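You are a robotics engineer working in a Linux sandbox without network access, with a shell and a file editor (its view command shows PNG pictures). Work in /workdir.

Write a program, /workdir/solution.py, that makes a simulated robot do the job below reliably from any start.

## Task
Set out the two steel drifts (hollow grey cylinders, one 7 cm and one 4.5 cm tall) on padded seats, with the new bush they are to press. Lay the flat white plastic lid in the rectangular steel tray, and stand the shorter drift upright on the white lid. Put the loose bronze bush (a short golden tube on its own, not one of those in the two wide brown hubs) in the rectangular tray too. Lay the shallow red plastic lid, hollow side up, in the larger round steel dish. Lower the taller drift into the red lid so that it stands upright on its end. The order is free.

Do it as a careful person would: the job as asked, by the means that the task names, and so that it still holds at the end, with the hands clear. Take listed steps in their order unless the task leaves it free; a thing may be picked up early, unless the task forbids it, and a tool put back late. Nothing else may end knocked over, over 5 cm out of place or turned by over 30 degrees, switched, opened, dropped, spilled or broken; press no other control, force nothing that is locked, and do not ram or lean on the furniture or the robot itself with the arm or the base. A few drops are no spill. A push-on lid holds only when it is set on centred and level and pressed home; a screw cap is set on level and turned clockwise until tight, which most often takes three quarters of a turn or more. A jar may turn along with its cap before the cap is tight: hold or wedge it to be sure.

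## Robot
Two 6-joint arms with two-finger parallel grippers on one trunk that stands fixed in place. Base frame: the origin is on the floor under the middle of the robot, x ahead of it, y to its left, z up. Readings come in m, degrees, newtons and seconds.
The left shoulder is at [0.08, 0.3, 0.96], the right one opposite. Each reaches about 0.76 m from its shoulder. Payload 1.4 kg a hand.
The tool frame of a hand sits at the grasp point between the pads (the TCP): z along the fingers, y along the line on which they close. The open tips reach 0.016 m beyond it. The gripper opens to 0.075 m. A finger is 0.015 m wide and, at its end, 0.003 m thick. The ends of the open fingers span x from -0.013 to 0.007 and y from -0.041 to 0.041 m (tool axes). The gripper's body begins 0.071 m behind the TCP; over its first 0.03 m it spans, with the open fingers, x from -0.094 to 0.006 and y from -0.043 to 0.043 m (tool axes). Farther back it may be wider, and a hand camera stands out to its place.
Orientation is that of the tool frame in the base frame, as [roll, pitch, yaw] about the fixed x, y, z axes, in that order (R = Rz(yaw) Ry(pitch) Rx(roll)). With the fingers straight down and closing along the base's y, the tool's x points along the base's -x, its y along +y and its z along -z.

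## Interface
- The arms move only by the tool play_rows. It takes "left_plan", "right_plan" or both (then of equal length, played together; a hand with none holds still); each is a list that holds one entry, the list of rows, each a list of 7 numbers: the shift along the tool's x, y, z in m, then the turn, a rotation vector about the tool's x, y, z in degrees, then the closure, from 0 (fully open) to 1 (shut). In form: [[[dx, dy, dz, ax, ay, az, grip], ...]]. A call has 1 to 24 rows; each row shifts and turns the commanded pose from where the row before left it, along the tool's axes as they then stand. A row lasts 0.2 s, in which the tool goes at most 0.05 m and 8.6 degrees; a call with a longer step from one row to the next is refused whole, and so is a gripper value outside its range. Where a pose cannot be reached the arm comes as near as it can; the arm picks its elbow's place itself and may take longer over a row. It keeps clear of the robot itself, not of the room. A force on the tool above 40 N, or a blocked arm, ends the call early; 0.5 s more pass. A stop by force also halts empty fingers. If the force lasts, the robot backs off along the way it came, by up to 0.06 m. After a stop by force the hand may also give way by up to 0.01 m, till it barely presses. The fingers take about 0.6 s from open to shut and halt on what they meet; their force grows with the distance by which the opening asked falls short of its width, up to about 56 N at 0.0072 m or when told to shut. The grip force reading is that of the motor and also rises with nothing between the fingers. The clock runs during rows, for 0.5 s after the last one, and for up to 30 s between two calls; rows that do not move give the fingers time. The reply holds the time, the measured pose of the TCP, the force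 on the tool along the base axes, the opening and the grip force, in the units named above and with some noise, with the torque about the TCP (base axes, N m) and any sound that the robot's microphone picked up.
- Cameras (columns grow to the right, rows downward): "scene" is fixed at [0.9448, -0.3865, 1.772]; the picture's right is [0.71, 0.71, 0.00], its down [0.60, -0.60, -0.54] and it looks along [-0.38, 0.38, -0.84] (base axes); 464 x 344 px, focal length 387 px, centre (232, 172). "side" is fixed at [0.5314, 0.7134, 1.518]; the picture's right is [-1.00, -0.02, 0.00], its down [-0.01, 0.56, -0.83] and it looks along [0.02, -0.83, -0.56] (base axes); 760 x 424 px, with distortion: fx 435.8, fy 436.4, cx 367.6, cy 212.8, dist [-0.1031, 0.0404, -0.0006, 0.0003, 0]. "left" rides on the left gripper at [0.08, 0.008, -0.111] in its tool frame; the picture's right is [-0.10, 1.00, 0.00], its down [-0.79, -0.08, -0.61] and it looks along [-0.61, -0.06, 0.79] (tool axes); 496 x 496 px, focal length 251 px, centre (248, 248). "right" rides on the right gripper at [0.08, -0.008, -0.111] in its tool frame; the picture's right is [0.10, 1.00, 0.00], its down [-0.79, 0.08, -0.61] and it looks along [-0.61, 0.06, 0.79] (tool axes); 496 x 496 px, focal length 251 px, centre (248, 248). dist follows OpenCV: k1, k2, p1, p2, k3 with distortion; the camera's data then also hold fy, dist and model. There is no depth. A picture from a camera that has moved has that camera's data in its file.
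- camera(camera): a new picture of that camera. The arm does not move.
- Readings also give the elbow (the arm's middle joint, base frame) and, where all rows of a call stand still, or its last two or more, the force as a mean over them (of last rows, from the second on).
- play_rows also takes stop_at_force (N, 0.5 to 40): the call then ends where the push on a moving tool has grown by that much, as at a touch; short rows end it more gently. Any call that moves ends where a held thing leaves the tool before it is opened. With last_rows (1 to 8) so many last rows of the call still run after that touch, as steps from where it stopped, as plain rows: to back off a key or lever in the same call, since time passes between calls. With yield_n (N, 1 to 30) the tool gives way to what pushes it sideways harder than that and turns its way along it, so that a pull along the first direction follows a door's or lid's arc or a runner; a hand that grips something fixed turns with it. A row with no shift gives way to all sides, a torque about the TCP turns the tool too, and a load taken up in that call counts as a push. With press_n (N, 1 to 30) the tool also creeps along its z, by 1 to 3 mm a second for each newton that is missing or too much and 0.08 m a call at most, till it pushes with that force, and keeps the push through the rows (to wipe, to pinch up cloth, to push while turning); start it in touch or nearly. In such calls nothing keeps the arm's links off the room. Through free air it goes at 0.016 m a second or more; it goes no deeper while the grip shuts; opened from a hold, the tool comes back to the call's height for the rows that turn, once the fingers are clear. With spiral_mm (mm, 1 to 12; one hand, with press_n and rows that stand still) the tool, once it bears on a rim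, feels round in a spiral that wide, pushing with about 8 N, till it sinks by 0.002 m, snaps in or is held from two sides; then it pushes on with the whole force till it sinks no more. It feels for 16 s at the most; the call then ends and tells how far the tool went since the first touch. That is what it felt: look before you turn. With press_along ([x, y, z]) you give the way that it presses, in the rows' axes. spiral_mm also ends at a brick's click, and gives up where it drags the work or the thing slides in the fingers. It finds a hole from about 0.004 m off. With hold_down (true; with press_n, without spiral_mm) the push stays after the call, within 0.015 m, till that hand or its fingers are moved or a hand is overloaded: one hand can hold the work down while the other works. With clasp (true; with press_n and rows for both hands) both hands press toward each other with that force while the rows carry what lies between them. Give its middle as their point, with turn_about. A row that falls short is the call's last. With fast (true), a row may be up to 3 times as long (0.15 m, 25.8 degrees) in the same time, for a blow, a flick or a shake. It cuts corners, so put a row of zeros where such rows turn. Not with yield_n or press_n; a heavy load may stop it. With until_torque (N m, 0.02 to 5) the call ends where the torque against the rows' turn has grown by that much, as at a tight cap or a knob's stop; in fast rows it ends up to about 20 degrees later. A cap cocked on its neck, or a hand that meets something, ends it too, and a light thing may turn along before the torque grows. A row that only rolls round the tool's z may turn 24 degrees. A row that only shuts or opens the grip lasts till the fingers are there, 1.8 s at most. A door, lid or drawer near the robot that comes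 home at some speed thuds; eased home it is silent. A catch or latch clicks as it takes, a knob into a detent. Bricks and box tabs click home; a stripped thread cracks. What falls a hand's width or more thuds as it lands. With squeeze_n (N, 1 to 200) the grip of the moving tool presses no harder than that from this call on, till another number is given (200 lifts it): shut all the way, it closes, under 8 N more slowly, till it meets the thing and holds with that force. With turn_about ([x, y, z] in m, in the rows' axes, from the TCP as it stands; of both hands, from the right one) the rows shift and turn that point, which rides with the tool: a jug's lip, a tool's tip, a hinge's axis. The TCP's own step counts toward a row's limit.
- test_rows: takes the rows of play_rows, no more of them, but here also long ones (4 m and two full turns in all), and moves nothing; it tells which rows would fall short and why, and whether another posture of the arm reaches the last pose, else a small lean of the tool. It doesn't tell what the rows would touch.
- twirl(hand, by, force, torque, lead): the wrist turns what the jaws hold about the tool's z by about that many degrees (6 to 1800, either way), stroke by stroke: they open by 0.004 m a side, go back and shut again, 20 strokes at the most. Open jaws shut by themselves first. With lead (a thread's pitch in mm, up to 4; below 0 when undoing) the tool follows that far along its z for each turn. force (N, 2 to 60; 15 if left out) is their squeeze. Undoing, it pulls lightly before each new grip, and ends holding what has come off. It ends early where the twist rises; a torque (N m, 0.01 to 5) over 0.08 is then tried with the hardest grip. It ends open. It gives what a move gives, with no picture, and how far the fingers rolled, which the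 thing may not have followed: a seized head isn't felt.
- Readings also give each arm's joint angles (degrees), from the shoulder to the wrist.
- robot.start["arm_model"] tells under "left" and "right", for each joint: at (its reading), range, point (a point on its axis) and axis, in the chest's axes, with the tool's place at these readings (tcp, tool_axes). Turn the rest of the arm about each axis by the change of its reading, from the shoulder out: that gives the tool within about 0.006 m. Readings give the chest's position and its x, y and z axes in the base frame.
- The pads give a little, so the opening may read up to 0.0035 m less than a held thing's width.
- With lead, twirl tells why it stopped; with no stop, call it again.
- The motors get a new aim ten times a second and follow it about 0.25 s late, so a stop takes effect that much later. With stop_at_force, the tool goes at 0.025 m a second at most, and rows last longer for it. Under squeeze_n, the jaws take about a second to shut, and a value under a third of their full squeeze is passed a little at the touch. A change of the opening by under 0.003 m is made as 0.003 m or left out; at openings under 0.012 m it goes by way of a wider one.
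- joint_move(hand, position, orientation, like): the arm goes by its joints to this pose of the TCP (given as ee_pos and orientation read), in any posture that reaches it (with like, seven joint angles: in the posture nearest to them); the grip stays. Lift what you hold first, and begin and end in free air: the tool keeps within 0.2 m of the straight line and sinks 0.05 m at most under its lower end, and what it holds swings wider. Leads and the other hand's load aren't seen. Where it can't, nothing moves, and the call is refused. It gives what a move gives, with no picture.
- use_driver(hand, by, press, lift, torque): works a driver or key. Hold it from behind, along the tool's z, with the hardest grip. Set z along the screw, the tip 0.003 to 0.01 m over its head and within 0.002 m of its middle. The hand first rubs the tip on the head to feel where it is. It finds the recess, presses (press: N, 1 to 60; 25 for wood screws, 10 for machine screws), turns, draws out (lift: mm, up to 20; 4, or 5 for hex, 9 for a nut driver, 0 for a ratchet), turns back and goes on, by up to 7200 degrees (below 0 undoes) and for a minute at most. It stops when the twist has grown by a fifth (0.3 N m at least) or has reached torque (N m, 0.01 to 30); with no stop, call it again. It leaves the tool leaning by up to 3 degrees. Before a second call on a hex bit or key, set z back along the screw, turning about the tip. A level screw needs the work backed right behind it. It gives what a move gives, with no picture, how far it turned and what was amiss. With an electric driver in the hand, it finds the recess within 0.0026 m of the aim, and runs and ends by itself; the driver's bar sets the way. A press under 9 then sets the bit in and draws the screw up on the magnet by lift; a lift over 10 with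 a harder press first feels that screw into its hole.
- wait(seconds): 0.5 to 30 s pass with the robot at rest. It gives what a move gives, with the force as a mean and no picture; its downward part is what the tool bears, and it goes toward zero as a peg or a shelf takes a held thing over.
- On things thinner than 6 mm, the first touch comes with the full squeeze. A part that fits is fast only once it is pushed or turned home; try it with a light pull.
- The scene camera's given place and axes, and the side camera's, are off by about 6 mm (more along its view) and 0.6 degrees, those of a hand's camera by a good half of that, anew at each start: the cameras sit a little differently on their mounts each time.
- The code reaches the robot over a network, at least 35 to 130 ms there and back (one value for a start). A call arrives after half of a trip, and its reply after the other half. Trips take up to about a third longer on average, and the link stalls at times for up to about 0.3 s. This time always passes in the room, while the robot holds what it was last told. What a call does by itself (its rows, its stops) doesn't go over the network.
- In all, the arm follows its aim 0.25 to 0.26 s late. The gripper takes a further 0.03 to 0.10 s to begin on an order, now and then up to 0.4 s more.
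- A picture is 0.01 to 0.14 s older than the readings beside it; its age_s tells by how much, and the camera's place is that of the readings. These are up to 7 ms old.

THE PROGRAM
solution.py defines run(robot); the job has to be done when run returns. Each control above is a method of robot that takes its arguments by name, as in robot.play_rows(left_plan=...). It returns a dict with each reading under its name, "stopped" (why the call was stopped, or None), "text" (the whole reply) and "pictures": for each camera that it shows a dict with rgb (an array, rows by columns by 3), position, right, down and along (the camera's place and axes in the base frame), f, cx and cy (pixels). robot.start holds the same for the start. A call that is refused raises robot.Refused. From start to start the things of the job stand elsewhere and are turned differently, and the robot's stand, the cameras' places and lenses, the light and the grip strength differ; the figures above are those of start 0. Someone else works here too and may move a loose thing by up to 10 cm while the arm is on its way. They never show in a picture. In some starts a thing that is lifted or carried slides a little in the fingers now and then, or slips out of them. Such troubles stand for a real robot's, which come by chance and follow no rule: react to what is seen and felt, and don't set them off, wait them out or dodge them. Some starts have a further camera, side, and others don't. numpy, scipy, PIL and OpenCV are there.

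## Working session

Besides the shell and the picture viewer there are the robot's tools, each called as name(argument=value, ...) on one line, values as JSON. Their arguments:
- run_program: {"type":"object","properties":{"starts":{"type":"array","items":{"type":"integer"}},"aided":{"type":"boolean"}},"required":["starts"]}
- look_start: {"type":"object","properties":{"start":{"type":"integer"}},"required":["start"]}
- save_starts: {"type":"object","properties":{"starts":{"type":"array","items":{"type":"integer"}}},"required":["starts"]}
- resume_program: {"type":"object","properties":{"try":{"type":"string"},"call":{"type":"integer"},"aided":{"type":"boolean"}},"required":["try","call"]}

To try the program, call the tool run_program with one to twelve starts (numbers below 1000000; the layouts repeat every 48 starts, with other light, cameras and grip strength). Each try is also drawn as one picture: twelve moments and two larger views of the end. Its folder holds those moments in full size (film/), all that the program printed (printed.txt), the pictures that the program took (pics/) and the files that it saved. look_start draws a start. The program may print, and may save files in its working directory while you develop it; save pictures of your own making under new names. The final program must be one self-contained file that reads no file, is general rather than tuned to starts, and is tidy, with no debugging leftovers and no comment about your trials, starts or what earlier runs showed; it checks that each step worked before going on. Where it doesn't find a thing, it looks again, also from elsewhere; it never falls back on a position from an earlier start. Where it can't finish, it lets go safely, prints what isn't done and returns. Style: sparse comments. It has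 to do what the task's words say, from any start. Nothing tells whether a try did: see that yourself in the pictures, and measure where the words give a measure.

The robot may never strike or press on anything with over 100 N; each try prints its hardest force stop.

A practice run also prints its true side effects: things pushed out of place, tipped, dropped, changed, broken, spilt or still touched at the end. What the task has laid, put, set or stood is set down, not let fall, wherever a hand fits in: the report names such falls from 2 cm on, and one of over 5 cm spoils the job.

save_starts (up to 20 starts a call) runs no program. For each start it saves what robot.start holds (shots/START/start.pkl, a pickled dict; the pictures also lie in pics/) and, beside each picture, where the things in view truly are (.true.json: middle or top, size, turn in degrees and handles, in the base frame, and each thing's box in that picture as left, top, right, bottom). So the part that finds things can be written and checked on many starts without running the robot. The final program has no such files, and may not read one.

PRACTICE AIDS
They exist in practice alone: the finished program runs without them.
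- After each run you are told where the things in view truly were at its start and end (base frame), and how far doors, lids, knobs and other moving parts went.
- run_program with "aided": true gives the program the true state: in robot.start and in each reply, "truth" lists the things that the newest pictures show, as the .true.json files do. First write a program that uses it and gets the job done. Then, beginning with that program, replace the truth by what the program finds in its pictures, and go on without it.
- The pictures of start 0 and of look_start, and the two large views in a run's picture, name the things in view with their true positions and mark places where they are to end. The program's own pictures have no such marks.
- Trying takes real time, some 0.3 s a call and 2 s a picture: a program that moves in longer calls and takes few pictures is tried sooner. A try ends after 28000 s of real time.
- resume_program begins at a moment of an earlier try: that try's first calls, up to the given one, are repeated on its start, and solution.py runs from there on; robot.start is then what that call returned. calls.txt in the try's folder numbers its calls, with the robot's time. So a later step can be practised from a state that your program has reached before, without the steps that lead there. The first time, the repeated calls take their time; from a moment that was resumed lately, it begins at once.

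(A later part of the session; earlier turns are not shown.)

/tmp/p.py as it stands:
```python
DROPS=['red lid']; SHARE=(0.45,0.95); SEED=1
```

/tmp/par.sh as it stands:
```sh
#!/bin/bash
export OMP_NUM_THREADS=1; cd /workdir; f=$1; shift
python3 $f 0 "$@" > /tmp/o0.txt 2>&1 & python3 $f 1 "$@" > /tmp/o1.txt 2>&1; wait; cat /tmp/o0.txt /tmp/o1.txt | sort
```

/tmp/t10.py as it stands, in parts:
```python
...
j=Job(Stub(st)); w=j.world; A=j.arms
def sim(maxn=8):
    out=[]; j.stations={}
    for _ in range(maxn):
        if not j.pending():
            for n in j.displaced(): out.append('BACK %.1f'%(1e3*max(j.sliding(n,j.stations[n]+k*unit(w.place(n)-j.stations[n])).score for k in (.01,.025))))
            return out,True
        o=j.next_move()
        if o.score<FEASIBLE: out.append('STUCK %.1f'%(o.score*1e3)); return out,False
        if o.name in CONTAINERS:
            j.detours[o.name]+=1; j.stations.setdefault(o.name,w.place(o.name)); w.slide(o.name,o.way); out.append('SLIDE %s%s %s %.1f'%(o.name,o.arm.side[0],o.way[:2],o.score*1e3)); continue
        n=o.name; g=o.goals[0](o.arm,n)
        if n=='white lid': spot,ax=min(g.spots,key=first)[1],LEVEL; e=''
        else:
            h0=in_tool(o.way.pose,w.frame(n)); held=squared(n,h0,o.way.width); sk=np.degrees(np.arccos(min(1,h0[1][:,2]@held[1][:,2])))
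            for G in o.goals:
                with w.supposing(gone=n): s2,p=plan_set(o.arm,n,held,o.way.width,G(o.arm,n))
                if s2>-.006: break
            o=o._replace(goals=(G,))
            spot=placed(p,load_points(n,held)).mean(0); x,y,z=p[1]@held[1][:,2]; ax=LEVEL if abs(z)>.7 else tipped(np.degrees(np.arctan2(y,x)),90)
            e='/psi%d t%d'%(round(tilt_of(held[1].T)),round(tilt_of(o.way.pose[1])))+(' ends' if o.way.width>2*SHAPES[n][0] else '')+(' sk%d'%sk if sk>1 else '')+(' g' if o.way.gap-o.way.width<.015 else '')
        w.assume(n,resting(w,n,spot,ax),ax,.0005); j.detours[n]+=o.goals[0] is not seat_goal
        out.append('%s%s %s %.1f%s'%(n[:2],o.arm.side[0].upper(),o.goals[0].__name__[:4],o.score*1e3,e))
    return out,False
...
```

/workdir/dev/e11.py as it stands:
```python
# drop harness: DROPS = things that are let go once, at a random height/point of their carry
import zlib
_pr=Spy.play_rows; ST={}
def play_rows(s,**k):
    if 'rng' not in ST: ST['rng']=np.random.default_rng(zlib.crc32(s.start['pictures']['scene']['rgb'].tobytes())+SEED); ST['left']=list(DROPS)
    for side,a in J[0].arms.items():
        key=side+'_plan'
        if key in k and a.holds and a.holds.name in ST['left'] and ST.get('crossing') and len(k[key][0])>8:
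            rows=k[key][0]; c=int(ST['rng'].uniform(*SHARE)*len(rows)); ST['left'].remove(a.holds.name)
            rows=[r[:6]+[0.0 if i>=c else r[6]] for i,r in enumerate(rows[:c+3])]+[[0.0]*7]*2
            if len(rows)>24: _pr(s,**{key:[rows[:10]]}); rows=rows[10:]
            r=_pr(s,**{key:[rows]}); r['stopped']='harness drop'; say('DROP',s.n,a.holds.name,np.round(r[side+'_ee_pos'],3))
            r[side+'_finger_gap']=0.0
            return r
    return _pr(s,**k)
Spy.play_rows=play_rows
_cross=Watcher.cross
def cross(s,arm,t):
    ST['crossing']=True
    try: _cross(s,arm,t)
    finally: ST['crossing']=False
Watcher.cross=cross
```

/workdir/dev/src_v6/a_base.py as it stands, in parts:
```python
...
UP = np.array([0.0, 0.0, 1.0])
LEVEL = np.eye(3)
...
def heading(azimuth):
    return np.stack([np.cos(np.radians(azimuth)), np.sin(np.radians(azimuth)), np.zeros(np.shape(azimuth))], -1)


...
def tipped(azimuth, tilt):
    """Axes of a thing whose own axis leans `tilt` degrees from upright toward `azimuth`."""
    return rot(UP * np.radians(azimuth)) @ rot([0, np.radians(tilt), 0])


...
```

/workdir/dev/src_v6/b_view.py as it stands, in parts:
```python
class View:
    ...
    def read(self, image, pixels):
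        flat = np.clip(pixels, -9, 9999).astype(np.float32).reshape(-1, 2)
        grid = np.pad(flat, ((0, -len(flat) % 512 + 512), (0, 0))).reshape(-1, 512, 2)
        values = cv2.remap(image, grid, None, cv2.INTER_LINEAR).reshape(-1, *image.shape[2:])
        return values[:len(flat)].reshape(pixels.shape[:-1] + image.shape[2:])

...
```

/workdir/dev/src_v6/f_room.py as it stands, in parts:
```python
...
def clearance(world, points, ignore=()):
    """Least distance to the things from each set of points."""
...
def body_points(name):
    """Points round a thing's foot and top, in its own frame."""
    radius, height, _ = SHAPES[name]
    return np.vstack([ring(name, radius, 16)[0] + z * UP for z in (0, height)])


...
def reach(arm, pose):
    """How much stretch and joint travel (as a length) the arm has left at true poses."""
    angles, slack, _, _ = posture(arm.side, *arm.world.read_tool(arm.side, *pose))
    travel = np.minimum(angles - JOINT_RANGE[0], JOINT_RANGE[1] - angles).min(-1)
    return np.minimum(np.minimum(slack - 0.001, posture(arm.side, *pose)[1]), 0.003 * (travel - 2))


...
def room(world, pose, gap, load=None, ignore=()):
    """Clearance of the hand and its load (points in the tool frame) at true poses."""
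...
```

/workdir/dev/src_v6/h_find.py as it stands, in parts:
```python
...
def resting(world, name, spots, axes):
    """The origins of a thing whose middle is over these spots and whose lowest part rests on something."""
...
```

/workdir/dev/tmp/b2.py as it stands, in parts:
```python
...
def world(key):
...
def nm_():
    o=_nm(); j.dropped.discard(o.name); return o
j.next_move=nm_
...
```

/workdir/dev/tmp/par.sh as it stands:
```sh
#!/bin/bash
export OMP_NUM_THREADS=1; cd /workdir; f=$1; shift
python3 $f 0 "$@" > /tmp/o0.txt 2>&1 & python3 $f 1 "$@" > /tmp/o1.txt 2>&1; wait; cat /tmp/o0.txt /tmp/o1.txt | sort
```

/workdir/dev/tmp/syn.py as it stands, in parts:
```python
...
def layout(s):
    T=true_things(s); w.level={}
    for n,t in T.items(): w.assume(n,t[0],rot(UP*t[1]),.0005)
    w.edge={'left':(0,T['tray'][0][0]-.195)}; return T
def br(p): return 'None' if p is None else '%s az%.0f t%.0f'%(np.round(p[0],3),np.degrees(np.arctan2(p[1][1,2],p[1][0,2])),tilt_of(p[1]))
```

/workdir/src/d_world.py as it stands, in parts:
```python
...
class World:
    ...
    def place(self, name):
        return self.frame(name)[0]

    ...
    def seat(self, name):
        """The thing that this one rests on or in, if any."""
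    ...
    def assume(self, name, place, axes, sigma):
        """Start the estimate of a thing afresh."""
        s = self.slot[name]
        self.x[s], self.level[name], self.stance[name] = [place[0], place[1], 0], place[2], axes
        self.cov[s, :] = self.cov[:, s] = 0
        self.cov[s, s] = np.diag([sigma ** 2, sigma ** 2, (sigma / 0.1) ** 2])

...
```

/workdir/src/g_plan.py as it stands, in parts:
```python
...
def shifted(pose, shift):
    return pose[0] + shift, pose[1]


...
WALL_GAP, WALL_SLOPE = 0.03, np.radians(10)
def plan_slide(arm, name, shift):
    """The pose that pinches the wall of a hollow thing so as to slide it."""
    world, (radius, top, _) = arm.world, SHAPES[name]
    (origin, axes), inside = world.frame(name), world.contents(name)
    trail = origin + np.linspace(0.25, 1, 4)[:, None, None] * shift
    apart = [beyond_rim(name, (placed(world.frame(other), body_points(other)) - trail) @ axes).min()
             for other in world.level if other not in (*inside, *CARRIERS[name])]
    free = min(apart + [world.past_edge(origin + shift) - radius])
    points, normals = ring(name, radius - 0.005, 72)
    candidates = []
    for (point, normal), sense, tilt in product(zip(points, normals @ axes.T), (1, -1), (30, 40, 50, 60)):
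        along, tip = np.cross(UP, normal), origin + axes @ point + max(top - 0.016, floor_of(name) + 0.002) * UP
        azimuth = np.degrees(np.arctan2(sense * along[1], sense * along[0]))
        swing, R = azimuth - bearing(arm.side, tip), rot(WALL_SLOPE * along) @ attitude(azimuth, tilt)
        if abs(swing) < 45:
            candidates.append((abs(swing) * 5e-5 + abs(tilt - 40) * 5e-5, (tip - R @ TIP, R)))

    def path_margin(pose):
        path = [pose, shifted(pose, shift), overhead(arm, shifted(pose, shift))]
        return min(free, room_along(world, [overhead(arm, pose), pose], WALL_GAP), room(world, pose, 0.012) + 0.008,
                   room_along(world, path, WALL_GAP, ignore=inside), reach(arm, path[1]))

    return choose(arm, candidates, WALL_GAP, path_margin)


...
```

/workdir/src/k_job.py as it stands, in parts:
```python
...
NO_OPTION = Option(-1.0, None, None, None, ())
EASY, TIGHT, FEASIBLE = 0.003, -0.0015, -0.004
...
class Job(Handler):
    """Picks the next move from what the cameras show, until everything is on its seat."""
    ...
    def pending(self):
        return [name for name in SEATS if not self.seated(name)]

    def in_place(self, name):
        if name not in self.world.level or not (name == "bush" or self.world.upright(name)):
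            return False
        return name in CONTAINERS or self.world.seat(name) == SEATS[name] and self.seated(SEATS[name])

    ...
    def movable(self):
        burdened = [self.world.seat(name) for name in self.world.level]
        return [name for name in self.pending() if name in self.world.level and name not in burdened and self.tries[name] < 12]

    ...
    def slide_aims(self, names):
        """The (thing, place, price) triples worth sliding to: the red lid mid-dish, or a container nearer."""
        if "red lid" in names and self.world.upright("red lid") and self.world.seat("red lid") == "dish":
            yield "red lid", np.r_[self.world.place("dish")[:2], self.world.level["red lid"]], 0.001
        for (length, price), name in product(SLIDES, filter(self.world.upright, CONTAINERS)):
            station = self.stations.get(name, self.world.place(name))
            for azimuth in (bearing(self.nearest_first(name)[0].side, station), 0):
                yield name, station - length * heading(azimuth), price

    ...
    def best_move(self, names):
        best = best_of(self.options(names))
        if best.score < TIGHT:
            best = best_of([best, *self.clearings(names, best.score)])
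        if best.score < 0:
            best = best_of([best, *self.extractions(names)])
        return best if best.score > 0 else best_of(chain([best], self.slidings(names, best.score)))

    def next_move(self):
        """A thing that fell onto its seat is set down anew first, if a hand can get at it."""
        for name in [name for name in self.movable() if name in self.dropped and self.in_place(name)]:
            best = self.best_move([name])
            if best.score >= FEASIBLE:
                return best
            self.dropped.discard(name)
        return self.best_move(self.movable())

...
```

```bash
cd /workdir; for f in /tmp/t10.py /tmp/t9.py; do sed -i 's/if o.name in CONTAINERS:/if not o.goals:/; s/j.detours\[o.name\]+=1; j.stations.setdefault(o.name,w.place(o.name));/j.slides[o.name]+=1; o.name in CONTAINERS and j.stations.setdefault(o.name,w.place(o.name));/; s/j.stations={}/j.stations={}; j.slides.clear()/' $f; done
sed -i 's/o=_nm(); j.dropped.discard(o.name); return o/o=_nm(); o.goals and j.dropped.discard(o.name); return o/' /tmp/b2.py
cat > /tmp/t11.py <<'E'
# things that fell onto their seats
exec(open('/tmp/t10.py').read().split("if __name__")[0])
_nm=j.next_move
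def nm_():
    d=set(j.dropped); o=_nm()
    if d and not j.dropped: return NO_OPTION
    if o.goals: j.dropped.discard(o.name)
    return o
j.next_move=nm_
for s in eval(sys.argv[2])[int(sys.argv[1])::2]:
    rng=np.random.default_rng(s); T=layout(s); t0=time.time(); j.detours.clear(); n=sys.argv[3]
    tr,di=w.place('tray'),w.place('dish')
    done=(('white lid',tr+[.018,.03,0]),)+((('bush',tr+[-.0,-.035,0]),('short drift',tr+[.01,.03,0])) if n=='red lid' else ())
    for k,p in done: w.assume(k,resting(w,k,p.copy(),LEVEL),LEVEL,.001)
    del w.level[n]
    while True:
        ax=tipped(rng.uniform(0,360),90) if n=='bush' and rng.random()<.5 else LEVEL
        sp=di+heading(rng.uniform(0,360))*rng.uniform(.015,.03) if n=='red lid' else tr+[rng.uniform(-.05,.03),rng.uniform(-.07,.07),0]
        o=resting(w,n,sp.copy(),ax); pts=o+body_points(n)@ax.T
        if clearance(w,pts+.0015*UP)>0: break
    w.assume(n,o,ax,.001); j.dropped={n}; j.pending=lambda:[k for k in Job.pending(j) if k==n] if not j.dropped else Job.pending(j)
    out,ok=sim()
    print('%2d'%s,'OK ' if ok else 'BAD',tr[:2],np.round(sp-(di if n=='red lid' else tr),3)[:2],'lying'*int(ax[2,2]<.5),' | '.join(out),'%.0fs'%(time.time()-t0),flush=True)
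E
time /tmp/par.sh /tmp/t11.py "range(24)" "red lid" | cut -c1-170
```

```text
 0 OK  [ 0.73 -0.18] [-0.012 -0.014]  SLIDE dishl [-0.07  0.  ] -3.9 | reR seat 0.1/psi52 t52 g | BACK 6.4 10s
 1 BAD [ 0.73 -0.18] [-0.029 -0.002]  STUCK -1000.0 10s
 2 OK  [ 0.68 -0.13] [-0.001  0.019]  SLIDE red lidl [ 0.001 -0.019] 0.0 | reL seat 9.9/psi49 t49 g 10s
 3 OK  [ 0.68 -0.13] [0.016 0.01 ]  reL seat 3.1/psi52 t52 g 1s
 4 OK  [ 0.68 -0.13] [ 0.021 -0.008]  reL seat 10.7/psi55 t55 g 1s
 5 OK  [ 0.68 -0.18] [ 0.009 -0.026]  reL seat -0.2/psi55 t55 g 8s
 6 OK  [ 0.73 -0.13] [-0.02  -0.005]  SLIDE dishl [-0.067  0.021] -0.9 | reL seat 3.1/psi40 t40 g | BACK 8.5 10s
 7 OK  [ 0.58 -0.13] [-0.02 -0.02]  reR seat 2.5/psi40 t40 g 1s
 8 OK  [ 0.68 -0.03] [-0.014  0.026]  SLIDE red lidl [ 0.014 -0.026] 5.3 | reL seat 11.7/psi43 t43 g 2s
 9 OK  [ 0.73 -0.08] [ 0.013 -0.014]  reL seat 5.6/psi55 t55 g 1s
10 OK  [ 0.68 -0.13] [ 0.017 -0.005]  reL seat 10.1/psi55 t55 g 1s
11 OK  [ 0.68 -0.08] [0.016 0.016]  reL seat 3.7/psi52 t52 g 1s
12 BAD [ 0.73 -0.13] [-0.     0.029]  STUCK -1000.0 5s
13 OK  [ 0.73 -0.13] [ 0.018 -0.021]  SLIDE dishl [-0.066  0.023] 4.4 | reL seat 8.4/psi55 t55 g | BACK 8.6 10s
14 OK  [ 0.68 -0.13] [ 0.01  -0.018]  reL seat 7.0/psi55 t55 g 1s
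15 OK  [ 0.68 -0.03] [-0.01  -0.025]  SLIDE red lidl [0.01  0.025] 5.1 | reL seat 11.7/psi43 t43 g 2s
16 OK  [ 0.73 -0.18] [-0.02  -0.009]  SLIDE dishl [-0.03  0.  ] -3.5 | reL seat -1.5/psi52 t52 g 10s
17 OK  [ 0.73 -0.13] [ 0.01  -0.014]  reL seat 3.9/psi58 t58 g 1s
18 OK  [ 0.68 -0.13] [-0.021  0.015]  reL seat 1.5/psi43 t43 g 1s
19 OK  [ 0.73 -0.18] [-0.025  0.014]  SLIDE dishl [-0.065  0.025] -1.7 | reL seat 2.3/psi40 t40 g | BACK 7.7 6s
20 OK  [ 0.68 -0.18] [-0.004  0.022]  SLIDE red lidl [ 0.004 -0.022] 0.1 | reL seat 9.9/psi49 t49 g 10s
21 OK  [ 0.73 -0.18] [ 0.005 -0.024]  SLIDE dishl [-0.028  0.01 ] -1.1 | reL seat 0.9/psi55 t55 g 7s
22 OK  [ 0.68 -0.13] [-0.012  0.013]  reL seat 3.2/psi46 t46 g 0s
23 OK  [ 0.68 -0.13] [-0.008 -0.023]  SLIDE red lidl [0.008 0.023] 0.1 | reL seat 9.9/psi49 t49 g 7s
real	1m1.851s
user	1m52.106s
sys	0m1.916s
```

```bash
cd /workdir; time timeout 560 /tmp/par.sh /tmp/t11.py "range(20)" "bush" | cut -c1-170
```

```text
 0 BAD [ 0.73 -0.18] [-0.028 -0.064]  STUCK -1000.0 26s
 1 OK  [ 0.73 -0.18] [ 0.026 -0.05 ]  buR seat 0.4/psi57 t57 g 5s
 2 OK  [ 0.68 -0.13] [ 0.015 -0.057] lying buR seat 1.9/psi90 t50 sk21 18s
 3 OK  [ 0.68 -0.13] [0.014 0.012] lying reL seat 10.1/psi46 t46 g | taL seat 9.8/psi52 t52 | buR seat 0.1/psi90 t50 24s
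 4 OK  [ 0.68 -0.13] [-0.02   0.042] lying shR seat 9.1/psi58 t58 | reL seat 10.7/psi43 t43 g | taL seat 9.8/psi55 t55 | buR seat 3.1/psi43 t45 sk26 22s
 5 OK  [ 0.68 -0.18] [0.015 0.002]  buR seat 7.6/psi49 t49 0s
 6 OK  [ 0.73 -0.13] [-0.023 -0.018]  SLIDE trayr [-0.03  0.  ] 0.9 | buR seat 1.6/psi43 t43 24s
 7 OK  [ 0.58 -0.13] [0.022 0.039]  buR seat 7.6/psi49 t49 0s
 8 OK  [ 0.68 -0.03] [-0.012 -0.036] lying buR seat 1.2/psi138 t47 sk28 g 15s
 9 OK  [ 0.73 -0.08] [0.007 0.058]  reL seat 9.5/psi49 t49 g | taL seat 9.7/psi58 t58 | SLIDE trayr [-0.029 -0.009] 0.6 | shR seat 1.9/psi64 t64 | buR seat -0.3/psi58 t58
10 OK  [ 0.68 -0.13] [-0.039  0.026] lying buR seat 0.4/psi55 t40 sk7 18s
11 OK  [ 0.68 -0.08] [-0.002 -0.066] lying SLIDE trayr [-0.066 -0.023] -0.2 | buR seat 3.8/psi90 t23 sk18 | BACK 9.4 80s
12 OK  [ 0.73 -0.13] [-0.035 -0.045] lying SLIDE trayr [-0.029 -0.007] -3.9 | buR seat -1.9/psi130 t40 sk21 g 80s
13 OK  [ 0.73 -0.13] [0.018 0.044]  reL seat 7.4/psi55 t55 g | taL seat 9.4/psi64 t64 | SLIDE trayr [-0.029 -0.007] 3.1 | buR seat 5.1/psi58 t58 19s
14 OK  [ 0.68 -0.13] [-0.021  0.028]  buR seat 4.5/psi46 t46 1s
15 OK  [ 0.68 -0.03] [0.028 0.039] lying reL seat 11.7/psi43 t43 g | taL seat 10.2/psi49 t49 | SLIDE trayr [-0.028 -0.012] 1.9 | buR seat 3.9/psi33 t57 sk25 112s
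16 OK  [ 0.73 -0.18] [-0.016 -0.057]  SLIDE trayr [-0.069 -0.012] -0.1 | buR seat 3.9/psi35 t35 g | BACK 9.9 26s
17 BAD [ 0.73 -0.13] [-0.037  0.008]  STUCK -1000.0 21s
18 OK  [ 0.68 -0.13] [-0.028 -0.058] lying buR seat 0.9/psi90 t40 sk12 16s
19 OK  [ 0.73 -0.18] [-0.028 -0.062] lying SLIDE trayr [-0.03  -0.005] -2.5 | buR seat -0.5/psi138 t46 sk12 g 87s
real	7m6.515s
user	11m4.170s
sys	0m4.559s
```

```bash
cd /workdir; python3 - <<'E'
def sub(f,a,b):
    s=open(f).read(); assert s.count(a)==1,(f,a,s.count(a)); open(f,'w').write(s.replace(a,b))
sub('src/g_plan.py','(1, -1), (30, 40, 50, 60)):','(1, -1), range(30, 66, 5)):')
sub('src/k_job.py','''        """A thing that fell onto its seat is set down anew first, if a hand can get at it."""
        for name in [name for name in self.movable() if name in self.dropped and self.in_place(name)]:
            best = self.best_move([name])
            if best.score >= FEASIBLE:
                return best
            self.dropped.discard(name)
''','''        """What fell into a container comes first; even on its seat it is set down anew, if a hand can get at it."""
        for name in [name for name in self.movable() if name in self.dropped and self.world.seat(name)]:
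            best = self.best_move([name])
            if best.score >= FEASIBLE:
                return best
            if self.in_place(name):
                self.dropped.discard(name)
''')
E
time /tmp/par.sh /tmp/t11.py "[0,1,2,6,12,13,16,19,21,23]" "red lid" | cut -c1-170
cat > /tmp/w6.py <<'E'
exec(open('/tmp/t10.py').read().split("if __name__")[0])
for s,off in ((1,[-.029,-.002]),(12,[0,.029]),(6,[-.02,-.005]),(2,[0,.019])):
    layout(s); di=w.place('dish'); n='red lid'; sp=di+[*off,0]; w.assume(n,resting(w,n,sp,LEVEL),LEVEL,.001)
    for side in A:
        a=A[side]; sh=np.r_[-np.array(off),0]; sc,pose=plan_slide(a,n,sh)
        if pose: print(s,side,'%.1f'%(sc*1e3),br(pose),'reach',reach(a,pose),reach(a,shifted(pose,sh)),'room',room(w,pose,WALL_GAP),room(w,pose,.012),room(w,pose,WALL_GAP,ignore=['dish']),room(w,pose,WALL_GAP,ignore=['red lid']))
E
python3 /tmp/w6.py
```

```text
 0 OK  [ 0.73 -0.18] [-0.012 -0.014]  SLIDE dishl [-0.07  0.  ] -3.9 | reR seat 0.1/psi52 t52 g | BACK 8.5 8s
 1 BAD [ 0.73 -0.18] [-0.029 -0.002]  STUCK -1000.0 9s
 2 OK  [ 0.68 -0.13] [-0.001  0.019]  SLIDE red lidl [ 0.001 -0.019] 2.2 | reL seat 9.9/psi49 t49 g 8s
 6 OK  [ 0.73 -0.13] [-0.02  -0.005]  SLIDE dishl [-0.067  0.021] -0.9 | reL seat 3.1/psi40 t40 g | BACK 8.6 8s
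12 OK  [ 0.73 -0.13] [-0.     0.029]  SLIDE red lidl [ 0.    -0.029] -3.8 | reL seat 2.4/psi58 t58 g 6s
13 OK  [ 0.73 -0.13] [ 0.018 -0.021]  SLIDE dishl [-0.066  0.023] 4.4 | reL seat 8.4/psi55 t55 g | BACK 8.6 7s
16 OK  [ 0.73 -0.18] [-0.02  -0.009]  SLIDE dishl [-0.03  0.  ] -3.5 | reL seat -1.5/psi52 t52 g 13s
19 OK  [ 0.73 -0.18] [-0.025  0.014]  SLIDE dishl [-0.065  0.025] -1.7 | reL seat 2.3/psi40 t40 g | BACK 8.3 8s
21 OK  [ 0.73 -0.18] [ 0.005 -0.024]  SLIDE dishl [-0.028  0.01 ] -1.1 | reL seat 0.9/psi55 t55 g 8s
23 OK  [ 0.68 -0.13] [-0.008 -0.023]  SLIDE red lidl [0.008 0.023] 2.1 | reL seat 9.9/psi49 t49 g 8s
1 left -5.3 [0.679 0.064 0.934] az-19 t56 reach 0.02508949889501022 -0.00042285431792066144 room -0.004147169497064639 -0.004080211127401721 0.011486973067851926 -0.004147169497064639
1 right -10.1 [ 0.678 -0.002  0.933] az18 t61 reach 0.020112535782222996 -0.005895455157526429 room -0.00775297202170739 -0.008898585714298989 0.0027105259162076845 -0.00775297202170739
12 left -3.8 [0.709 0.094 0.934] az-16 t56 reach 0.006971748113775878 -0.0028034211969197856 room 0.003844774622297077 0.0026195937989204007 0.011486973067851907 0.003844774622297077
12 right -47.3 [0.699 0.131 0.932] az43 t65 reach -0.04642750113939598 -0.0315949431890199 room -0.019157523851849025 -0.009700082178316971 -0.009700082178316971 -0.019157523851849025
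6 left -4.3 [0.702 0.117 0.934] az-9 t56 reach 0.020762315040895818 0.0036929338737315973 room -0.002855271009720377 -0.0017082562902264939 0.008117867454748778 -0.002855271009720377
6 right -33.6 [0.679 0.097 0.932] az43 t65 reach -0.012264102586377446 -0.0315949431890199 room -0.012395750551955 -0.012527795174192752 -0.009700082178316971 -0.012395750551955
2 left 2.2 [0.659 0.084 0.935] az-18 t46 reach 0.01035881324007748 0.0035280165338767997 room 0.008729599291172717 0.0025668410485950944 0.01150662667844177 0.008729599291172717
2 right -12.3 [0.647 0.113 0.932] az58 t65 reach -0.004260802559160059 0.004729483061794771 room -0.009700082178316971 -0.009700082178316971 -0.009700082178316971 -0.009700082178316971
real	0m43.893s
user	1m23.102s
sys	0m0.951s
```

```bash
cd /workdir; python3 - <<'E'
def sub(f,a,b):
    s=open(f).read(); assert s.count(a)==1,(f,a,s.count(a)); open(f,'w').write(s.replace(a,b))
sub('src/k_job.py','''            yield "red lid", np.r_[self.world.place("dish")[:2], self.world.level["red lid"]], 0.001
''','''            lid = self.world.place("red lid")
            yield from (("red lid", lid + share * (self.world.place("dish") - lid) * [1, 1, 0], 0.001) for share in (1, 0.55))
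''')
E
dev/mk.sh dev/e10.py dev/e11.py /tmp/p.py
```

```text
(no output)
```

run_program(starts=[316,319,320], aided=true)

```text
start 316: the program ran to its end; ended at 387 s after 232 calls; force stops 0; side effects: red lid was dropped, not set down; red lid was let fall 6 cm into its place; picture: runs/037_start316/film.png
truly, at the start (base frame, m): tub lid middle [0.578, -0.276, 0.902], turned -10.0 degrees; steel parts tray top [0.73, -0.18, 0.902], turned -90.0 degrees; bush drift middle [0.564, -0.118, 0.922], turned -172.0 degrees; spare bronze bush middle [0.59, -0.18, 0.91], turned -90.0 degrees; red lid middle [0.64, 0.218, 0.906], turned -116.0 degrees; dish top [0.717, 0.043, 0.914], turned 173.0 degrees; bush drift middle [0.56, 0.031, 0.935], turned -140.0 degrees; red lid top [0.64, 0.218, 0.904], turned -116.0 degrees; steel parts tray middle [0.73, -0.18, 0.928], turned -90.0 degrees; hex key middle [0.704, -0.534, 0.902], turned -175.0 degrees; steel parts dish middle [0.717, 0.043, 0.921], turned 173.0 degrees
truly, at the end (base frame, m): tub lid middle [0.751, -0.15, 0.906], turned -10.0 degrees; steel parts tray top [0.73, -0.18, 0.902], turned -90.0 degrees; bush drift middle [0.747, -0.147, 0.931], turned -179.0 degrees; spare bronze bush middle [0.731, -0.22, 0.918], turned 7.0 degrees; red lid middle [0.706, 0.065, 0.92], turned -124.0 degrees; dish top [0.717, 0.043, 0.914], turned 173.0 degrees; bush drift middle [0.707, 0.064, 0.953], turned -131.0 degrees; red lid top [0.706, 0.065, 0.918], turned -124.0 degrees; steel parts tray middle [0.73, -0.18, 0.928], turned -90.0 degrees; hex key middle [0.704, -0.534, 0.902], turned -175.0 degrees
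truly, parts that move: pliers handle turns from 0 (shut) to 24 (open) degrees: -0 at the start, -0 to -0 on the way, -0 at the end; test key slides from 0 (shut) to 2 (open) mm: -0 at the start, -0 to -0 on the way, -0 at the end; tester on key slides from 0 (shut) to 2 (open) mm: -0 at the start, -0 to -0 on the way, -0 at the end; bath heat key slides from 0 (shut) to 2 (open) mm: -0 at the start, -0 to -0 on the way, -0 at the end; bath start key slides from 0 (shut) to 2 (open) mm: -0 at the start, -0 to -0 on the way, -0 at the end
Setback: the right hand was stopped (stopped in row 5 (right hand): the held thing left the tool; the commanded pose is now the measured one).
Setback: the left hand was stopped (harness drop).
pending []

start 319: the program ran to its end; ended at 487 s after 290 calls; force stops 0; side effects: red lid was dropped, not set down; red lid was let fall 5 cm into its place; picture: runs/037_start319/film.png
truly, at the start (base frame, m): tub lid middle [0.584, -0.238, 0.902], turned -103.0 degrees; steel parts tray top [0.73, -0.13, 0.902], turned -90.0 degrees; bush drift middle [0.606, -0.078, 0.922], turned -134.0 degrees; spare bronze bush middle [0.59, -0.13, 0.91], turned -90.0 degrees; red lid middle [0.609, 0.218, 0.906], turned -83.0 degrees; dish top [0.73, 0.09, 0.914], turned -90.0 degrees; bush drift middle [0.603, 0.026, 0.935], turned 15.0 degrees; red lid top [0.609, 0.218, 0.904], turned -83.0 degrees; hex key middle [0.704, -0.484, 0.902], turned -175.0 degrees; steel parts tray middle [0.73, -0.13, 0.928], turned -90.0 degrees; steel parts dish middle [0.73, 0.09, 0.921], turned -90.0 degrees
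truly, at the end (base frame, m): tub lid middle [0.75, -0.102, 0.906], turned -85.0 degrees; steel parts tray top [0.73, -0.13, 0.902], turned -90.0 degrees; bush drift middle [0.747, -0.105, 0.931], turned -132.0 degrees; spare bronze bush middle [0.718, -0.163, 0.914], turned -104.0 degrees; red lid middle [0.706, 0.099, 0.92], turned -86.0 degrees; dish top [0.705, 0.1, 0.914], turned -96.0 degrees; bush drift middle [0.71, 0.099, 0.953], turned 24.0 degrees; red lid top [0.706, 0.099, 0.918], turned -86.0 degrees; hex key middle [0.704, -0.484, 0.902], turned -175.0 degrees; steel parts dish middle [0.705, 0.1, 0.921], turned -96.0 degrees; steel parts tray middle [0.73, -0.13, 0.928], turned -90.0 degrees
truly, parts that move: pliers handle turns from 0 (shut) to 24 (open) degrees: -0 at the start, -0 to -0 on the way, -0 at the end; test key slides from 0 (shut) to 2 (open) mm: -0 at the start, -0 to -0 on the way, -0 at the end; tester on key slides from 0 (shut) to 2 (open) mm: -0 at the start, -0 to -0 on the way, -0 at the end; bath heat key slides from 0 (shut) to 2 (open) mm: -0 at the start, -0 to -0 on the way, -0 at the end
Setback: the left hand was stopped (harness drop).
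pending []

start 320: the program ran to its end; ended at 358 s after 238 calls; force stops 0; side effects: none; picture: runs/037_start320/film.png
truly, at the start (base frame, m): tub lid middle [0.527, -0.21, 0.902], turned 103.0 degrees; steel parts tray top [0.68, -0.13, 0.902], turned -90.0 degrees; bush drift middle [0.542, -0.005, 0.922], turned -11.0 degrees; spare bronze bush middle [0.54, -0.13, 0.91], turned -90.0 degrees; red lid middle [0.59, 0.314, 0.906], turned 118.0 degrees; dish top [0.675, 0.161, 0.914], turned 89.0 degrees; bush drift middle [0.527, 0.147, 0.935], turned 27.0 degrees; red lid top [0.59, 0.314, 0.904], turned 118.0 degrees; steel parts dish middle [0.675, 0.161, 0.921], turned 89.0 degrees; hex key middle [0.654, -0.484, 0.902], turned -175.0 degrees; steel parts tray middle [0.68, -0.13, 0.928], turned -90.0 degrees; ring pliers middle [0.794, -0.478, 0.906], turned -90.0 degrees; pliers handle middle [0.781, -0.526, 0.906], turned to -0.0 degrees (shut 0.0, open 24.0); funnel middle [0.83, 0.19, 0.962], turned -90.0 degrees
truly, at the end (base frame, m): tub lid middle [0.695, -0.105, 0.906], turned 110.0 degrees; steel parts tray top [0.68, -0.13, 0.902], turned -90.0 degrees; bush drift middle [0.701, -0.099, 0.931], turned -28.0 degrees; spare bronze bush middle [0.656, -0.165, 0.914], turned -105.0 degrees; red lid middle [0.68, 0.159, 0.92], turned 90.0 degrees; dish top [0.675, 0.161, 0.914], turned 90.0 degrees; bush drift middle [0.689, 0.159, 0.953], turned 32.0 degrees; red lid top [0.68, 0.159, 0.918], turned 90.0 degrees; steel parts dish middle [0.675, 0.161, 0.921], turned 90.0 degrees; hex key middle [0.654, -0.484, 0.902], turned -175.0 degrees; steel parts tray middle [0.68, -0.13, 0.928], turned -90.0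 degrees
truly, parts that move: pliers handle turns from 0 (shut) to 24 (open) degrees: -0 at the start, -0 to -0 on the way, -0 at the end; test key slides from 0 (shut) to 2 (open) mm: -0 at the start, -0 to -0 on the way, -0 at the end; tester on key slides from 0 (shut) to 2 (open) mm: -0 at the start, -0 to -0 on the way, -0 at the end; bath heat key slides from 0 (shut) to 2 (open) mm: -0 at the start, -0 to -0 on the way, -0 at the end; bath start key slides from 0 (shut) to 2 (open) mm: -0 at the start, -0 to -0 on the way, -0 at the end
Setback: the left hand was stopped (harness drop).
pending []
```

```bash
cd /workdir; for s in 316 319 320; do echo == $s; sed -n '/^DROP/,$p' runs/037_start$s/out.txt | cut -c1-190 | head -34; done
```

```text
== 316
DROP 179 red lid [0.697 0.052 0.997]
#179 SETBACK the left hand was stopped (harness drop)
SURVEY 192 tr20(0,-5) di17(0,-6) ta31(2,-7) wh8(-0,-3) bu28(-3,-3)T90/90 sh27(-3,-3) re28(-1,-4) missing []
#192 OPTION tall drift left seat_goal 0.0095 [0.556 0.027 0.957] az-29 t61 0.0750 0.0320
   see 195 tr6.2(0,-5) di6.0(0,-6) ta6.9(1,-8) sh2.6(-4,-3) re1.1(-1,-4) d [  4.  -1. -10.] 
   see 201 tr2.0(0,-5) di5.0(-0,-6) ta3.9(1,-8) sh0.4(-4,-3) d [ 2. -1. -9.] 
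  grasp #205 l [0.558  0.0261 0.9611] t61.9 err [ 2. -0.  4.] F [-2.  1.  1.] gap 0.0309 52.3 slack 136/128
   see 210 tr2.9(0,-5) di4.5(-0,-6) d [ -0.  -1. -12.] held off [ 0.  7. -1.] tilt 1
#210 plan tall drift seat_goal 0.0101 [0.697 0.062 0.979] az-20 t62
   see 212 tr4.8(1,-5) di3.1(1,-6) bu2.5(-3,-3)T90/90 sh3.6(-4,-3) re7.6(-2,-4) d [  1.  -5. -13.] held off [-2.  6.  0.] tilt 2
#212 plan tall drift seat_goal 0.0101 [0.696 0.063 0.979] az-20 t62
   see 216 tr5.9(1,-5) di5.7(1,-6) sh0.4(-4,-3) re2.5(-2,-4) d [  1.  -3. -12.] held off [-2.  5.  0.] tilt 1
  bear_down #221 l [0.7014 0.0605 0.9791] t64.1 err [ 5. -2. 13.] F [ 8. -2.  1.] gap 0.0309 53.1 slack 28/21
  release #222 l [0.7034 0.06   0.9815] t65.0 err [ 6. -2. 16.] F [ 8. -2.  2.] gap 0.0598 0.0 slack 28/22
   see 224 tr4.7(1,-5) di4.3(1,-6) sh2.3(-4,-3) re3.7(-3,-3) ta2.6(-1,-5) d [  1.  -2. -12.] 
SURVEY 232 tr13(1,-6) di9(0,-5) wh8(-0,-3) bu21(-3,-2)T90/90 sh23(-3,-3) re14(-2,-4) ta7(-1,-6) missing []
== 319
DROP 147 red lid [0.704 0.098 0.98 ]
#147 SETBACK the left hand was stopped (harness drop)
SURVEY 160 tr24(4,9) di16(3,9) ta36(2,6) wh6(2,6) sh30(0,7) bu30(-1,6) re30(0,7) missing []
#160 OPTION dish left () -0.0037 [-0.03  0.    0.  ]
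   see 164 tr1.6(4,8) di6.5(3,7) re1.2(0,8) d [-4.  6.  8.] 
   see 166 di7.0(4,7) d [-4.  7.  9.] 
   see 176 tr2.2(4,8) di7.9(-0,9) re2.0(-4,11) d [-4.  7.  8.] 
SURVEY 185 tr19(4,9) di12(2,7) ta29(2,6) wh7(1,6) sh25(1,7) bu27(-1,6) re24(-1,7) missing []
#185 OPTION dish left () -0.0023 [-0.014   0.0041  0.    ]
   see 189 tr1.2(4,9) di6.9(2,7) re2.6(-1,7) d [-4.  6.  8.] 
   see 193 tr0.9(3,9) di7.3(3,7) d [-4.  6.  8.] 
   see 203 tr1.6(3,9) di6.4(4,11) re3.6(0,11) d [-4.  5.  9.] 
SURVEY 212 tr20(4,9) di12(3,8) ta29(2,6) wh7(1,9) sh26(1,6) bu28(-1,5) re25(1,7) missing []
#212 OPTION red lid left seat_goal -0.0004 [0.676 0.124 0.932] az-24 t52 0.0750 0.0680
   see 215 tr6.4(3,9) di5.9(3,8) ta8.1(2,6) sh2.4(1,7) re5.3(1,7) d [-2.  5.  9.] 
   see 218 tr2.7(3,9) di5.2(3,8) ta7.7(2,6) sh2.4(1,7) d [-3.  4.  8.] 
  grasp #225 l [0.6774 0.1221 0.9342] t52.5 err [ 1. -2.  3.] F [-5.  1.  1.] gap 0.0616 21.0 slack 22/31
   see 229 tr4.6(3,9) di4.7(3,6) ta4.4(2,6) d [-3.  3.  7.] held off [-1. -6. -0.] tilt 1
#229 plan red lid seat_goal 0.0095 [0.701 0.108 0.942] az-17 t59
   see 231 tr5.3(2,8) di5.8(1,6) sh1.5(2,7) d [-3.  4.  8.] held off [-1. -5. -0.] tilt 6
#231 plan red lid seat_goal 0.0095 [0.7   0.108 0.942] az-17 t59
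   see 235 tr3.5(2,9) di3.2(2,6) d [-3.  3.  9.] held off [-2. -5. -2.] tilt 6
  release #240 l [0.7019 0.1076 0.9444] t59.0 err [ 2. -0.  2.] F [-4.  0.  0.] gap 0.0749 0.1 slack 20/28
   see 242 tr5.2(2,9) di6.1(4,5) ta3.2(2,6) sh1.9(2,7) re5.7(-1,6) d [-3.  3.  9.] 
SURVEY 250 tr18(3,9) di14(3,7) ta32(2,6) wh7(0,8) sh25(1,7) bu27(-1,5) re29(0,6) missing []
#250 OPTION tall drift left seat_goal 0.0095 [0.599 0.034 0.957] az-26 t61 0.0750 0.0320
   see 253 tr6.7(3,9) di5.6(3,7) ta7.2(2,6) sh3.5(1,7) re4.3(0,6) d [-4.  4. 10.] 
   see 257 tr2.6(4,9) di7.8(3,7) ta5.9(1,6) sh-0.4(1,7) d [-5.  4. 10.] 
  grasp #262 l [0.5984 0.0339 0.9595] t61.2 err [ 0. -1.  2.] F [ 2. -1. -0.] gap 0.0308 55.6 slack 88/96
   see 267 tr3.4(4,9) di6.0(3,7) d [-5.  4.  7.] held off [-1. -7.  1.] tilt 1
#267 plan tall drift seat_goal 0.0101 [0.7   0.108 0.978] az-17 t61
   see 269 tr4.1(3,7) di3.8(3,6) sh4.0(2,7) re5.2(-0,6) d [-5.  2.  8.] held off [-2. -6.  1.] tilt 1
#269 plan tall drift seat_goal 0.0101 [0.7   0.108 0.978] az-17 t61
   see 273 tr5.3(3,6) di3.6(3,6) sh2.1(2,7) re4.4(-0,6) d [-5.  2.  8.] held off [-2. -6.  0.] tilt 0
== 320
DROP 147 red lid [0.667 0.166 0.971]
#147 SETBACK the left hand was stopped (harness drop)
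SURVEY 160 tr24(6,-6) di19(4,-7) ta27(5,-8) wh9(2,-4) bu15(3,-6) sh29(3,-7) re36(3,-7) missing []
#160 OPTION red lid left seat_goal 0.0021 [0.665 0.171 0.933] az-20 t40 0.0750 0.0680
   see 164 tr2.8(6,-7) di5.3(5,-7) ta4.4(5,-8) bu3.3(4,-6) sh4.0(4,-7) re9.1(4,-7) d [ 3. -6.  4.] 
   see 171 tr5.1(6,-7) di4.1(5,-7) sh2.0(4,-7) re7.5(4,-7) d [ 3. -6.  3.] 
  grasp #175 l [0.6659 0.1716 0.9316] t40.4 err [ 1.  0. -2.] F [ 4. -1.  1.] gap 0.0618 20.4 slack 5/4
   see 179 tr4.6(6,-6) di6.3(5,-7) sh0.9(4,-7) d [ 2. -7.  2.] held off [-3.  7.  1.] tilt 1
#179 plan red lid seat_goal 0.0106 [0.676 0.155 0.935] az-21 t46
   see 181 tr5.0(6,-7) di3.3(4,-8) sh2.1(4,-6) d [ 3. -7.  2.] held off [-3.  8.  2.] tilt 7
#181 plan red lid seat_goal 0.0106 [0.675 0.154 0.935] az-21 t46
   see 185 tr5.1(5,-7) di4.5(5,-8) sh1.7(4,-6) d [ 3. -7.  3.] held off [-4.  8.  2.] tilt 7
  bear_down #191 l [0.677  0.153  0.9334] t47.1 err [ 2. -1.  8.] F [ 3. -2.  1.] gap 0.0618 20.5 slack 19/17
  release #192 l [0.6772 0.1532 0.9334] t47.1 err [ 2. -1.  8.] F [ 1. -0. -1.] gap 0.0747 0.1 slack 19/17
   see 194 tr5.9(5,-7) di4.3(5,-7) sh2.0(3,-6) re4.4(4,-6) d [ 2. -8.  3.] 
SURVEY 202 tr20(6,-7) di15(5,-7) ta19(5,-9) wh10(3,-4) bu15(3,-6) sh25(3,-6) re27(4,-7) missing []
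#202 OPTION tall drift left seat_goal 0.0101 [0.528 0.14  0.959] az-19 t52 0.0750 0.0320
   see 205 tr5.9(6,-6) di2.3(6,-7) ta9.2(4,-9) sh3.2(3,-6) re4.8(4,-7) d [-0. -9.  5.] 
   see 209 tr5.9(6,-6) di3.0(5,-7) ta8.1(4,-8) sh2.1(3,-6) re2.4(4,-7) d [ -0. -10.   5.] 
  grasp #213 l [0.5291 0.1391 0.9609] t52.4 err [ 2. -1.  2.] F [-2.  1.  1.] gap 0.0306 54.6 slack 156/155
   see 217 tr6.9(6,-6) di4.4(5,-7) sh1.0(3,-6) re0.6(4,-7) d [-1. -9.  3.] held off [-3.  9.  1.] tilt 1
#217 plan tall drift seat_goal 0.0102 [0.679 0.153 0.979] az-13 t52
   see 219 tr2.9(6,-9) di3.3(5,-6) sh1.1(3,-6) re1.7(4,-7) d [-1. -8.  4.] held off [-3.  8. -5.] tilt 1
#219 plan tall drift seat_goal 0.0102 [0.679 0.153 0.979] az-13 t52
   see 223 tr3.2(6,-10) di2.5(5,-6) sh1.1(3,-6) re1.1(4,-7) d [-1. -8.  3.] held off [-4.  7. -5.] tilt 0
  bear_down #227 l [0.6868 0.1516 0.9838] t55.4 err [ 8. -2. 15.] F [ 8. -2.  2.] gap 0.0306 54.4 slack 24/24
  release #228 l [0.6867 0.1516 0.9835] t55.4 err [ 8. -2. 14.] F [ 0. -1. -0.] gap 0.0594 0.1 slack 24/25
   see 230 tr2.9(7,-10) di3.3(5,-6) sh2.3(3,-6) re2.2(3,-7) ta4.0(3,-8) d [-1. -8.  5.] 
SURVEY 238 tr19(6,-8) di13(5,-6) wh10(3,-4) bu15(3,-7) sh25(3,-6) re16(3,-7) ta10(4,-8) missing []
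```

```bash
cd /workdir; for s in 314 315 317 318 321 322 323; do echo == $s; sed -n '/^DROP/,/OPTION tall/p' runs/036_start$s/out.txt | grep -E "DROP|OPTION red|bear_down|release|SETBACK the red" | cut -c1-90; done; grep -E "OPTION|bear_down|release" runs/037_start316/out.txt | cut -c1-100 | sed -n 3,9p
```

```text
== 314
DROP 149 red lid [0.665 0.149 1.008]
#162 OPTION red lid left seat_goal 0.0047 [0.658 0.185 0.918] az-51 t52 0.0750 0.0680
  release #187 l [0.676  0.0783 0.9353] t51.1 err [-1.  1. -3.] F [-4.  2.  0.] gap 0.0749
== 315
DROP 154 red lid [0.678 0.151 0.986]
#167 OPTION red lid left seat_goal 0.0056 [0.648 0.197 0.918] az-18 t49 0.0750 0.0680
  release #196 l [0.7169 0.1002 0.9432] t61.1 err [ 1. -1. -1.] F [-0.  0.  0.] gap 0.0749
== 317
DROP 146 red lid [0.664 0.15  0.986]
#159 OPTION red lid left seat_goal 0.0042 [0.643 0.184 0.943] az-32 t51 0.0750 0.0680
#173 SETBACK the red lid is not between the fingers
#187 OPTION red lid left seat_goal 0.0043 [0.646 0.184 0.943] az-32 t51 0.0750 0.0680
  bear_down #215 l [0.6756 0.0952 0.939 ] t50.5 err [ 4. -1.  8.] F [ 8. -3.  2.] gap 0.06
  release #216 l [0.6756 0.0948 0.9391] t50.5 err [ 4. -1.  8.] F [-0.  0. -1.] gap 0.0749
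== 318
DROP 107 red lid [0.686 0.246 1.   ]
#119 OPTION red lid left seat_goal 0.0056 [0.685 0.266 0.918] az-3 t49 0.0750 0.0680
  release #147 l [0.7018 0.1197 0.9407] t60.8 err [-3. -0. -2.] F [-1.  1.  1.] gap 0.0747
== 321
DROP 194 red lid [0.64  0.222 0.986]
#207 OPTION red lid left seat_goal 0.0091 [0.602 0.241 0.943] az0 t49 0.0750 0.0680
  bear_down #235 l [0.6776 0.183  0.9367] t47.2 err [ 4. -1.  6.] F [-2.  0.  2.] gap 0.06
  release #236 l [0.6768 0.183  0.9365] t47.0 err [ 3. -1.  6.] F [-0.  0.  2.] gap 0.075 
== 322
DROP 150 red lid [0.616 0.168 0.992]
#163 OPTION red lid left seat_goal 0.0100 [0.593 0.209 0.918] az-50 t49 0.0750 0.0680
  bear_down #189 l [0.6516 0.1126 0.9379] t47.4 err [ 4. -0.  7.] F [-1. -1.  1.] gap 0.06
  release #190 l [0.6514 0.1129 0.9352] t47.3 err [4. 0. 4.] F [-3.  0. -0.] gap 0.0749 0.
== 323
DROP 150 red lid [0.629 0.156 0.98 ]
#163 OPTION red lid left seat_goal 0.0104 [0.602 0.195 0.918] az-11 t46 0.0750 0.0680
  bear_down #189 l [0.6848 0.0872 0.9361] t54.6 err [ 4. -0.  5.] F [-7.  3. -1.] gap 0.06
  release #190 l [0.6848 0.0873 0.9364] t54.6 err [ 4. -0.  5.] F [-2.  1. -0.] gap 0.0745
  bear_down #52 r [ 0.7214 -0.1586  0.9529] t53.2 err [3. 1. 5.] F [2. 0. 3.] gap 0.0042 45.2 slack 
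  release #53 r [ 0.7204 -0.1587  0.9502] t52.7 err [2. 1. 3.] F [-2. -1.  1.] gap 0.0122 0.0 slack 
#65 OPTION bush right seat_goal 0.0080 [ 0.58  -0.187  0.922] az20 t55 0.0550 0.0280
#91 OPTION bush right seat_goal 0.0037 [ 0.632 -0.125  0.92 ] az-5 t40 0.0470 0.0200
  release #115 r [ 0.7325 -0.2227  0.9354] t55.6 err [3. 1. 4.] F [ 0.  1. -0.] gap 0.0265 0.1 slack
#126 OPTION short drift right seat_goal 0.0105 [ 0.557 -0.125  0.936] az19 t61 0.0750 0.0360
  bear_down #151 r [ 0.7388 -0.1536  0.9454] t63.4 err [ 6.  2. 14.] F [3. 1. 2.] gap 0.0346 52.6 sl
```

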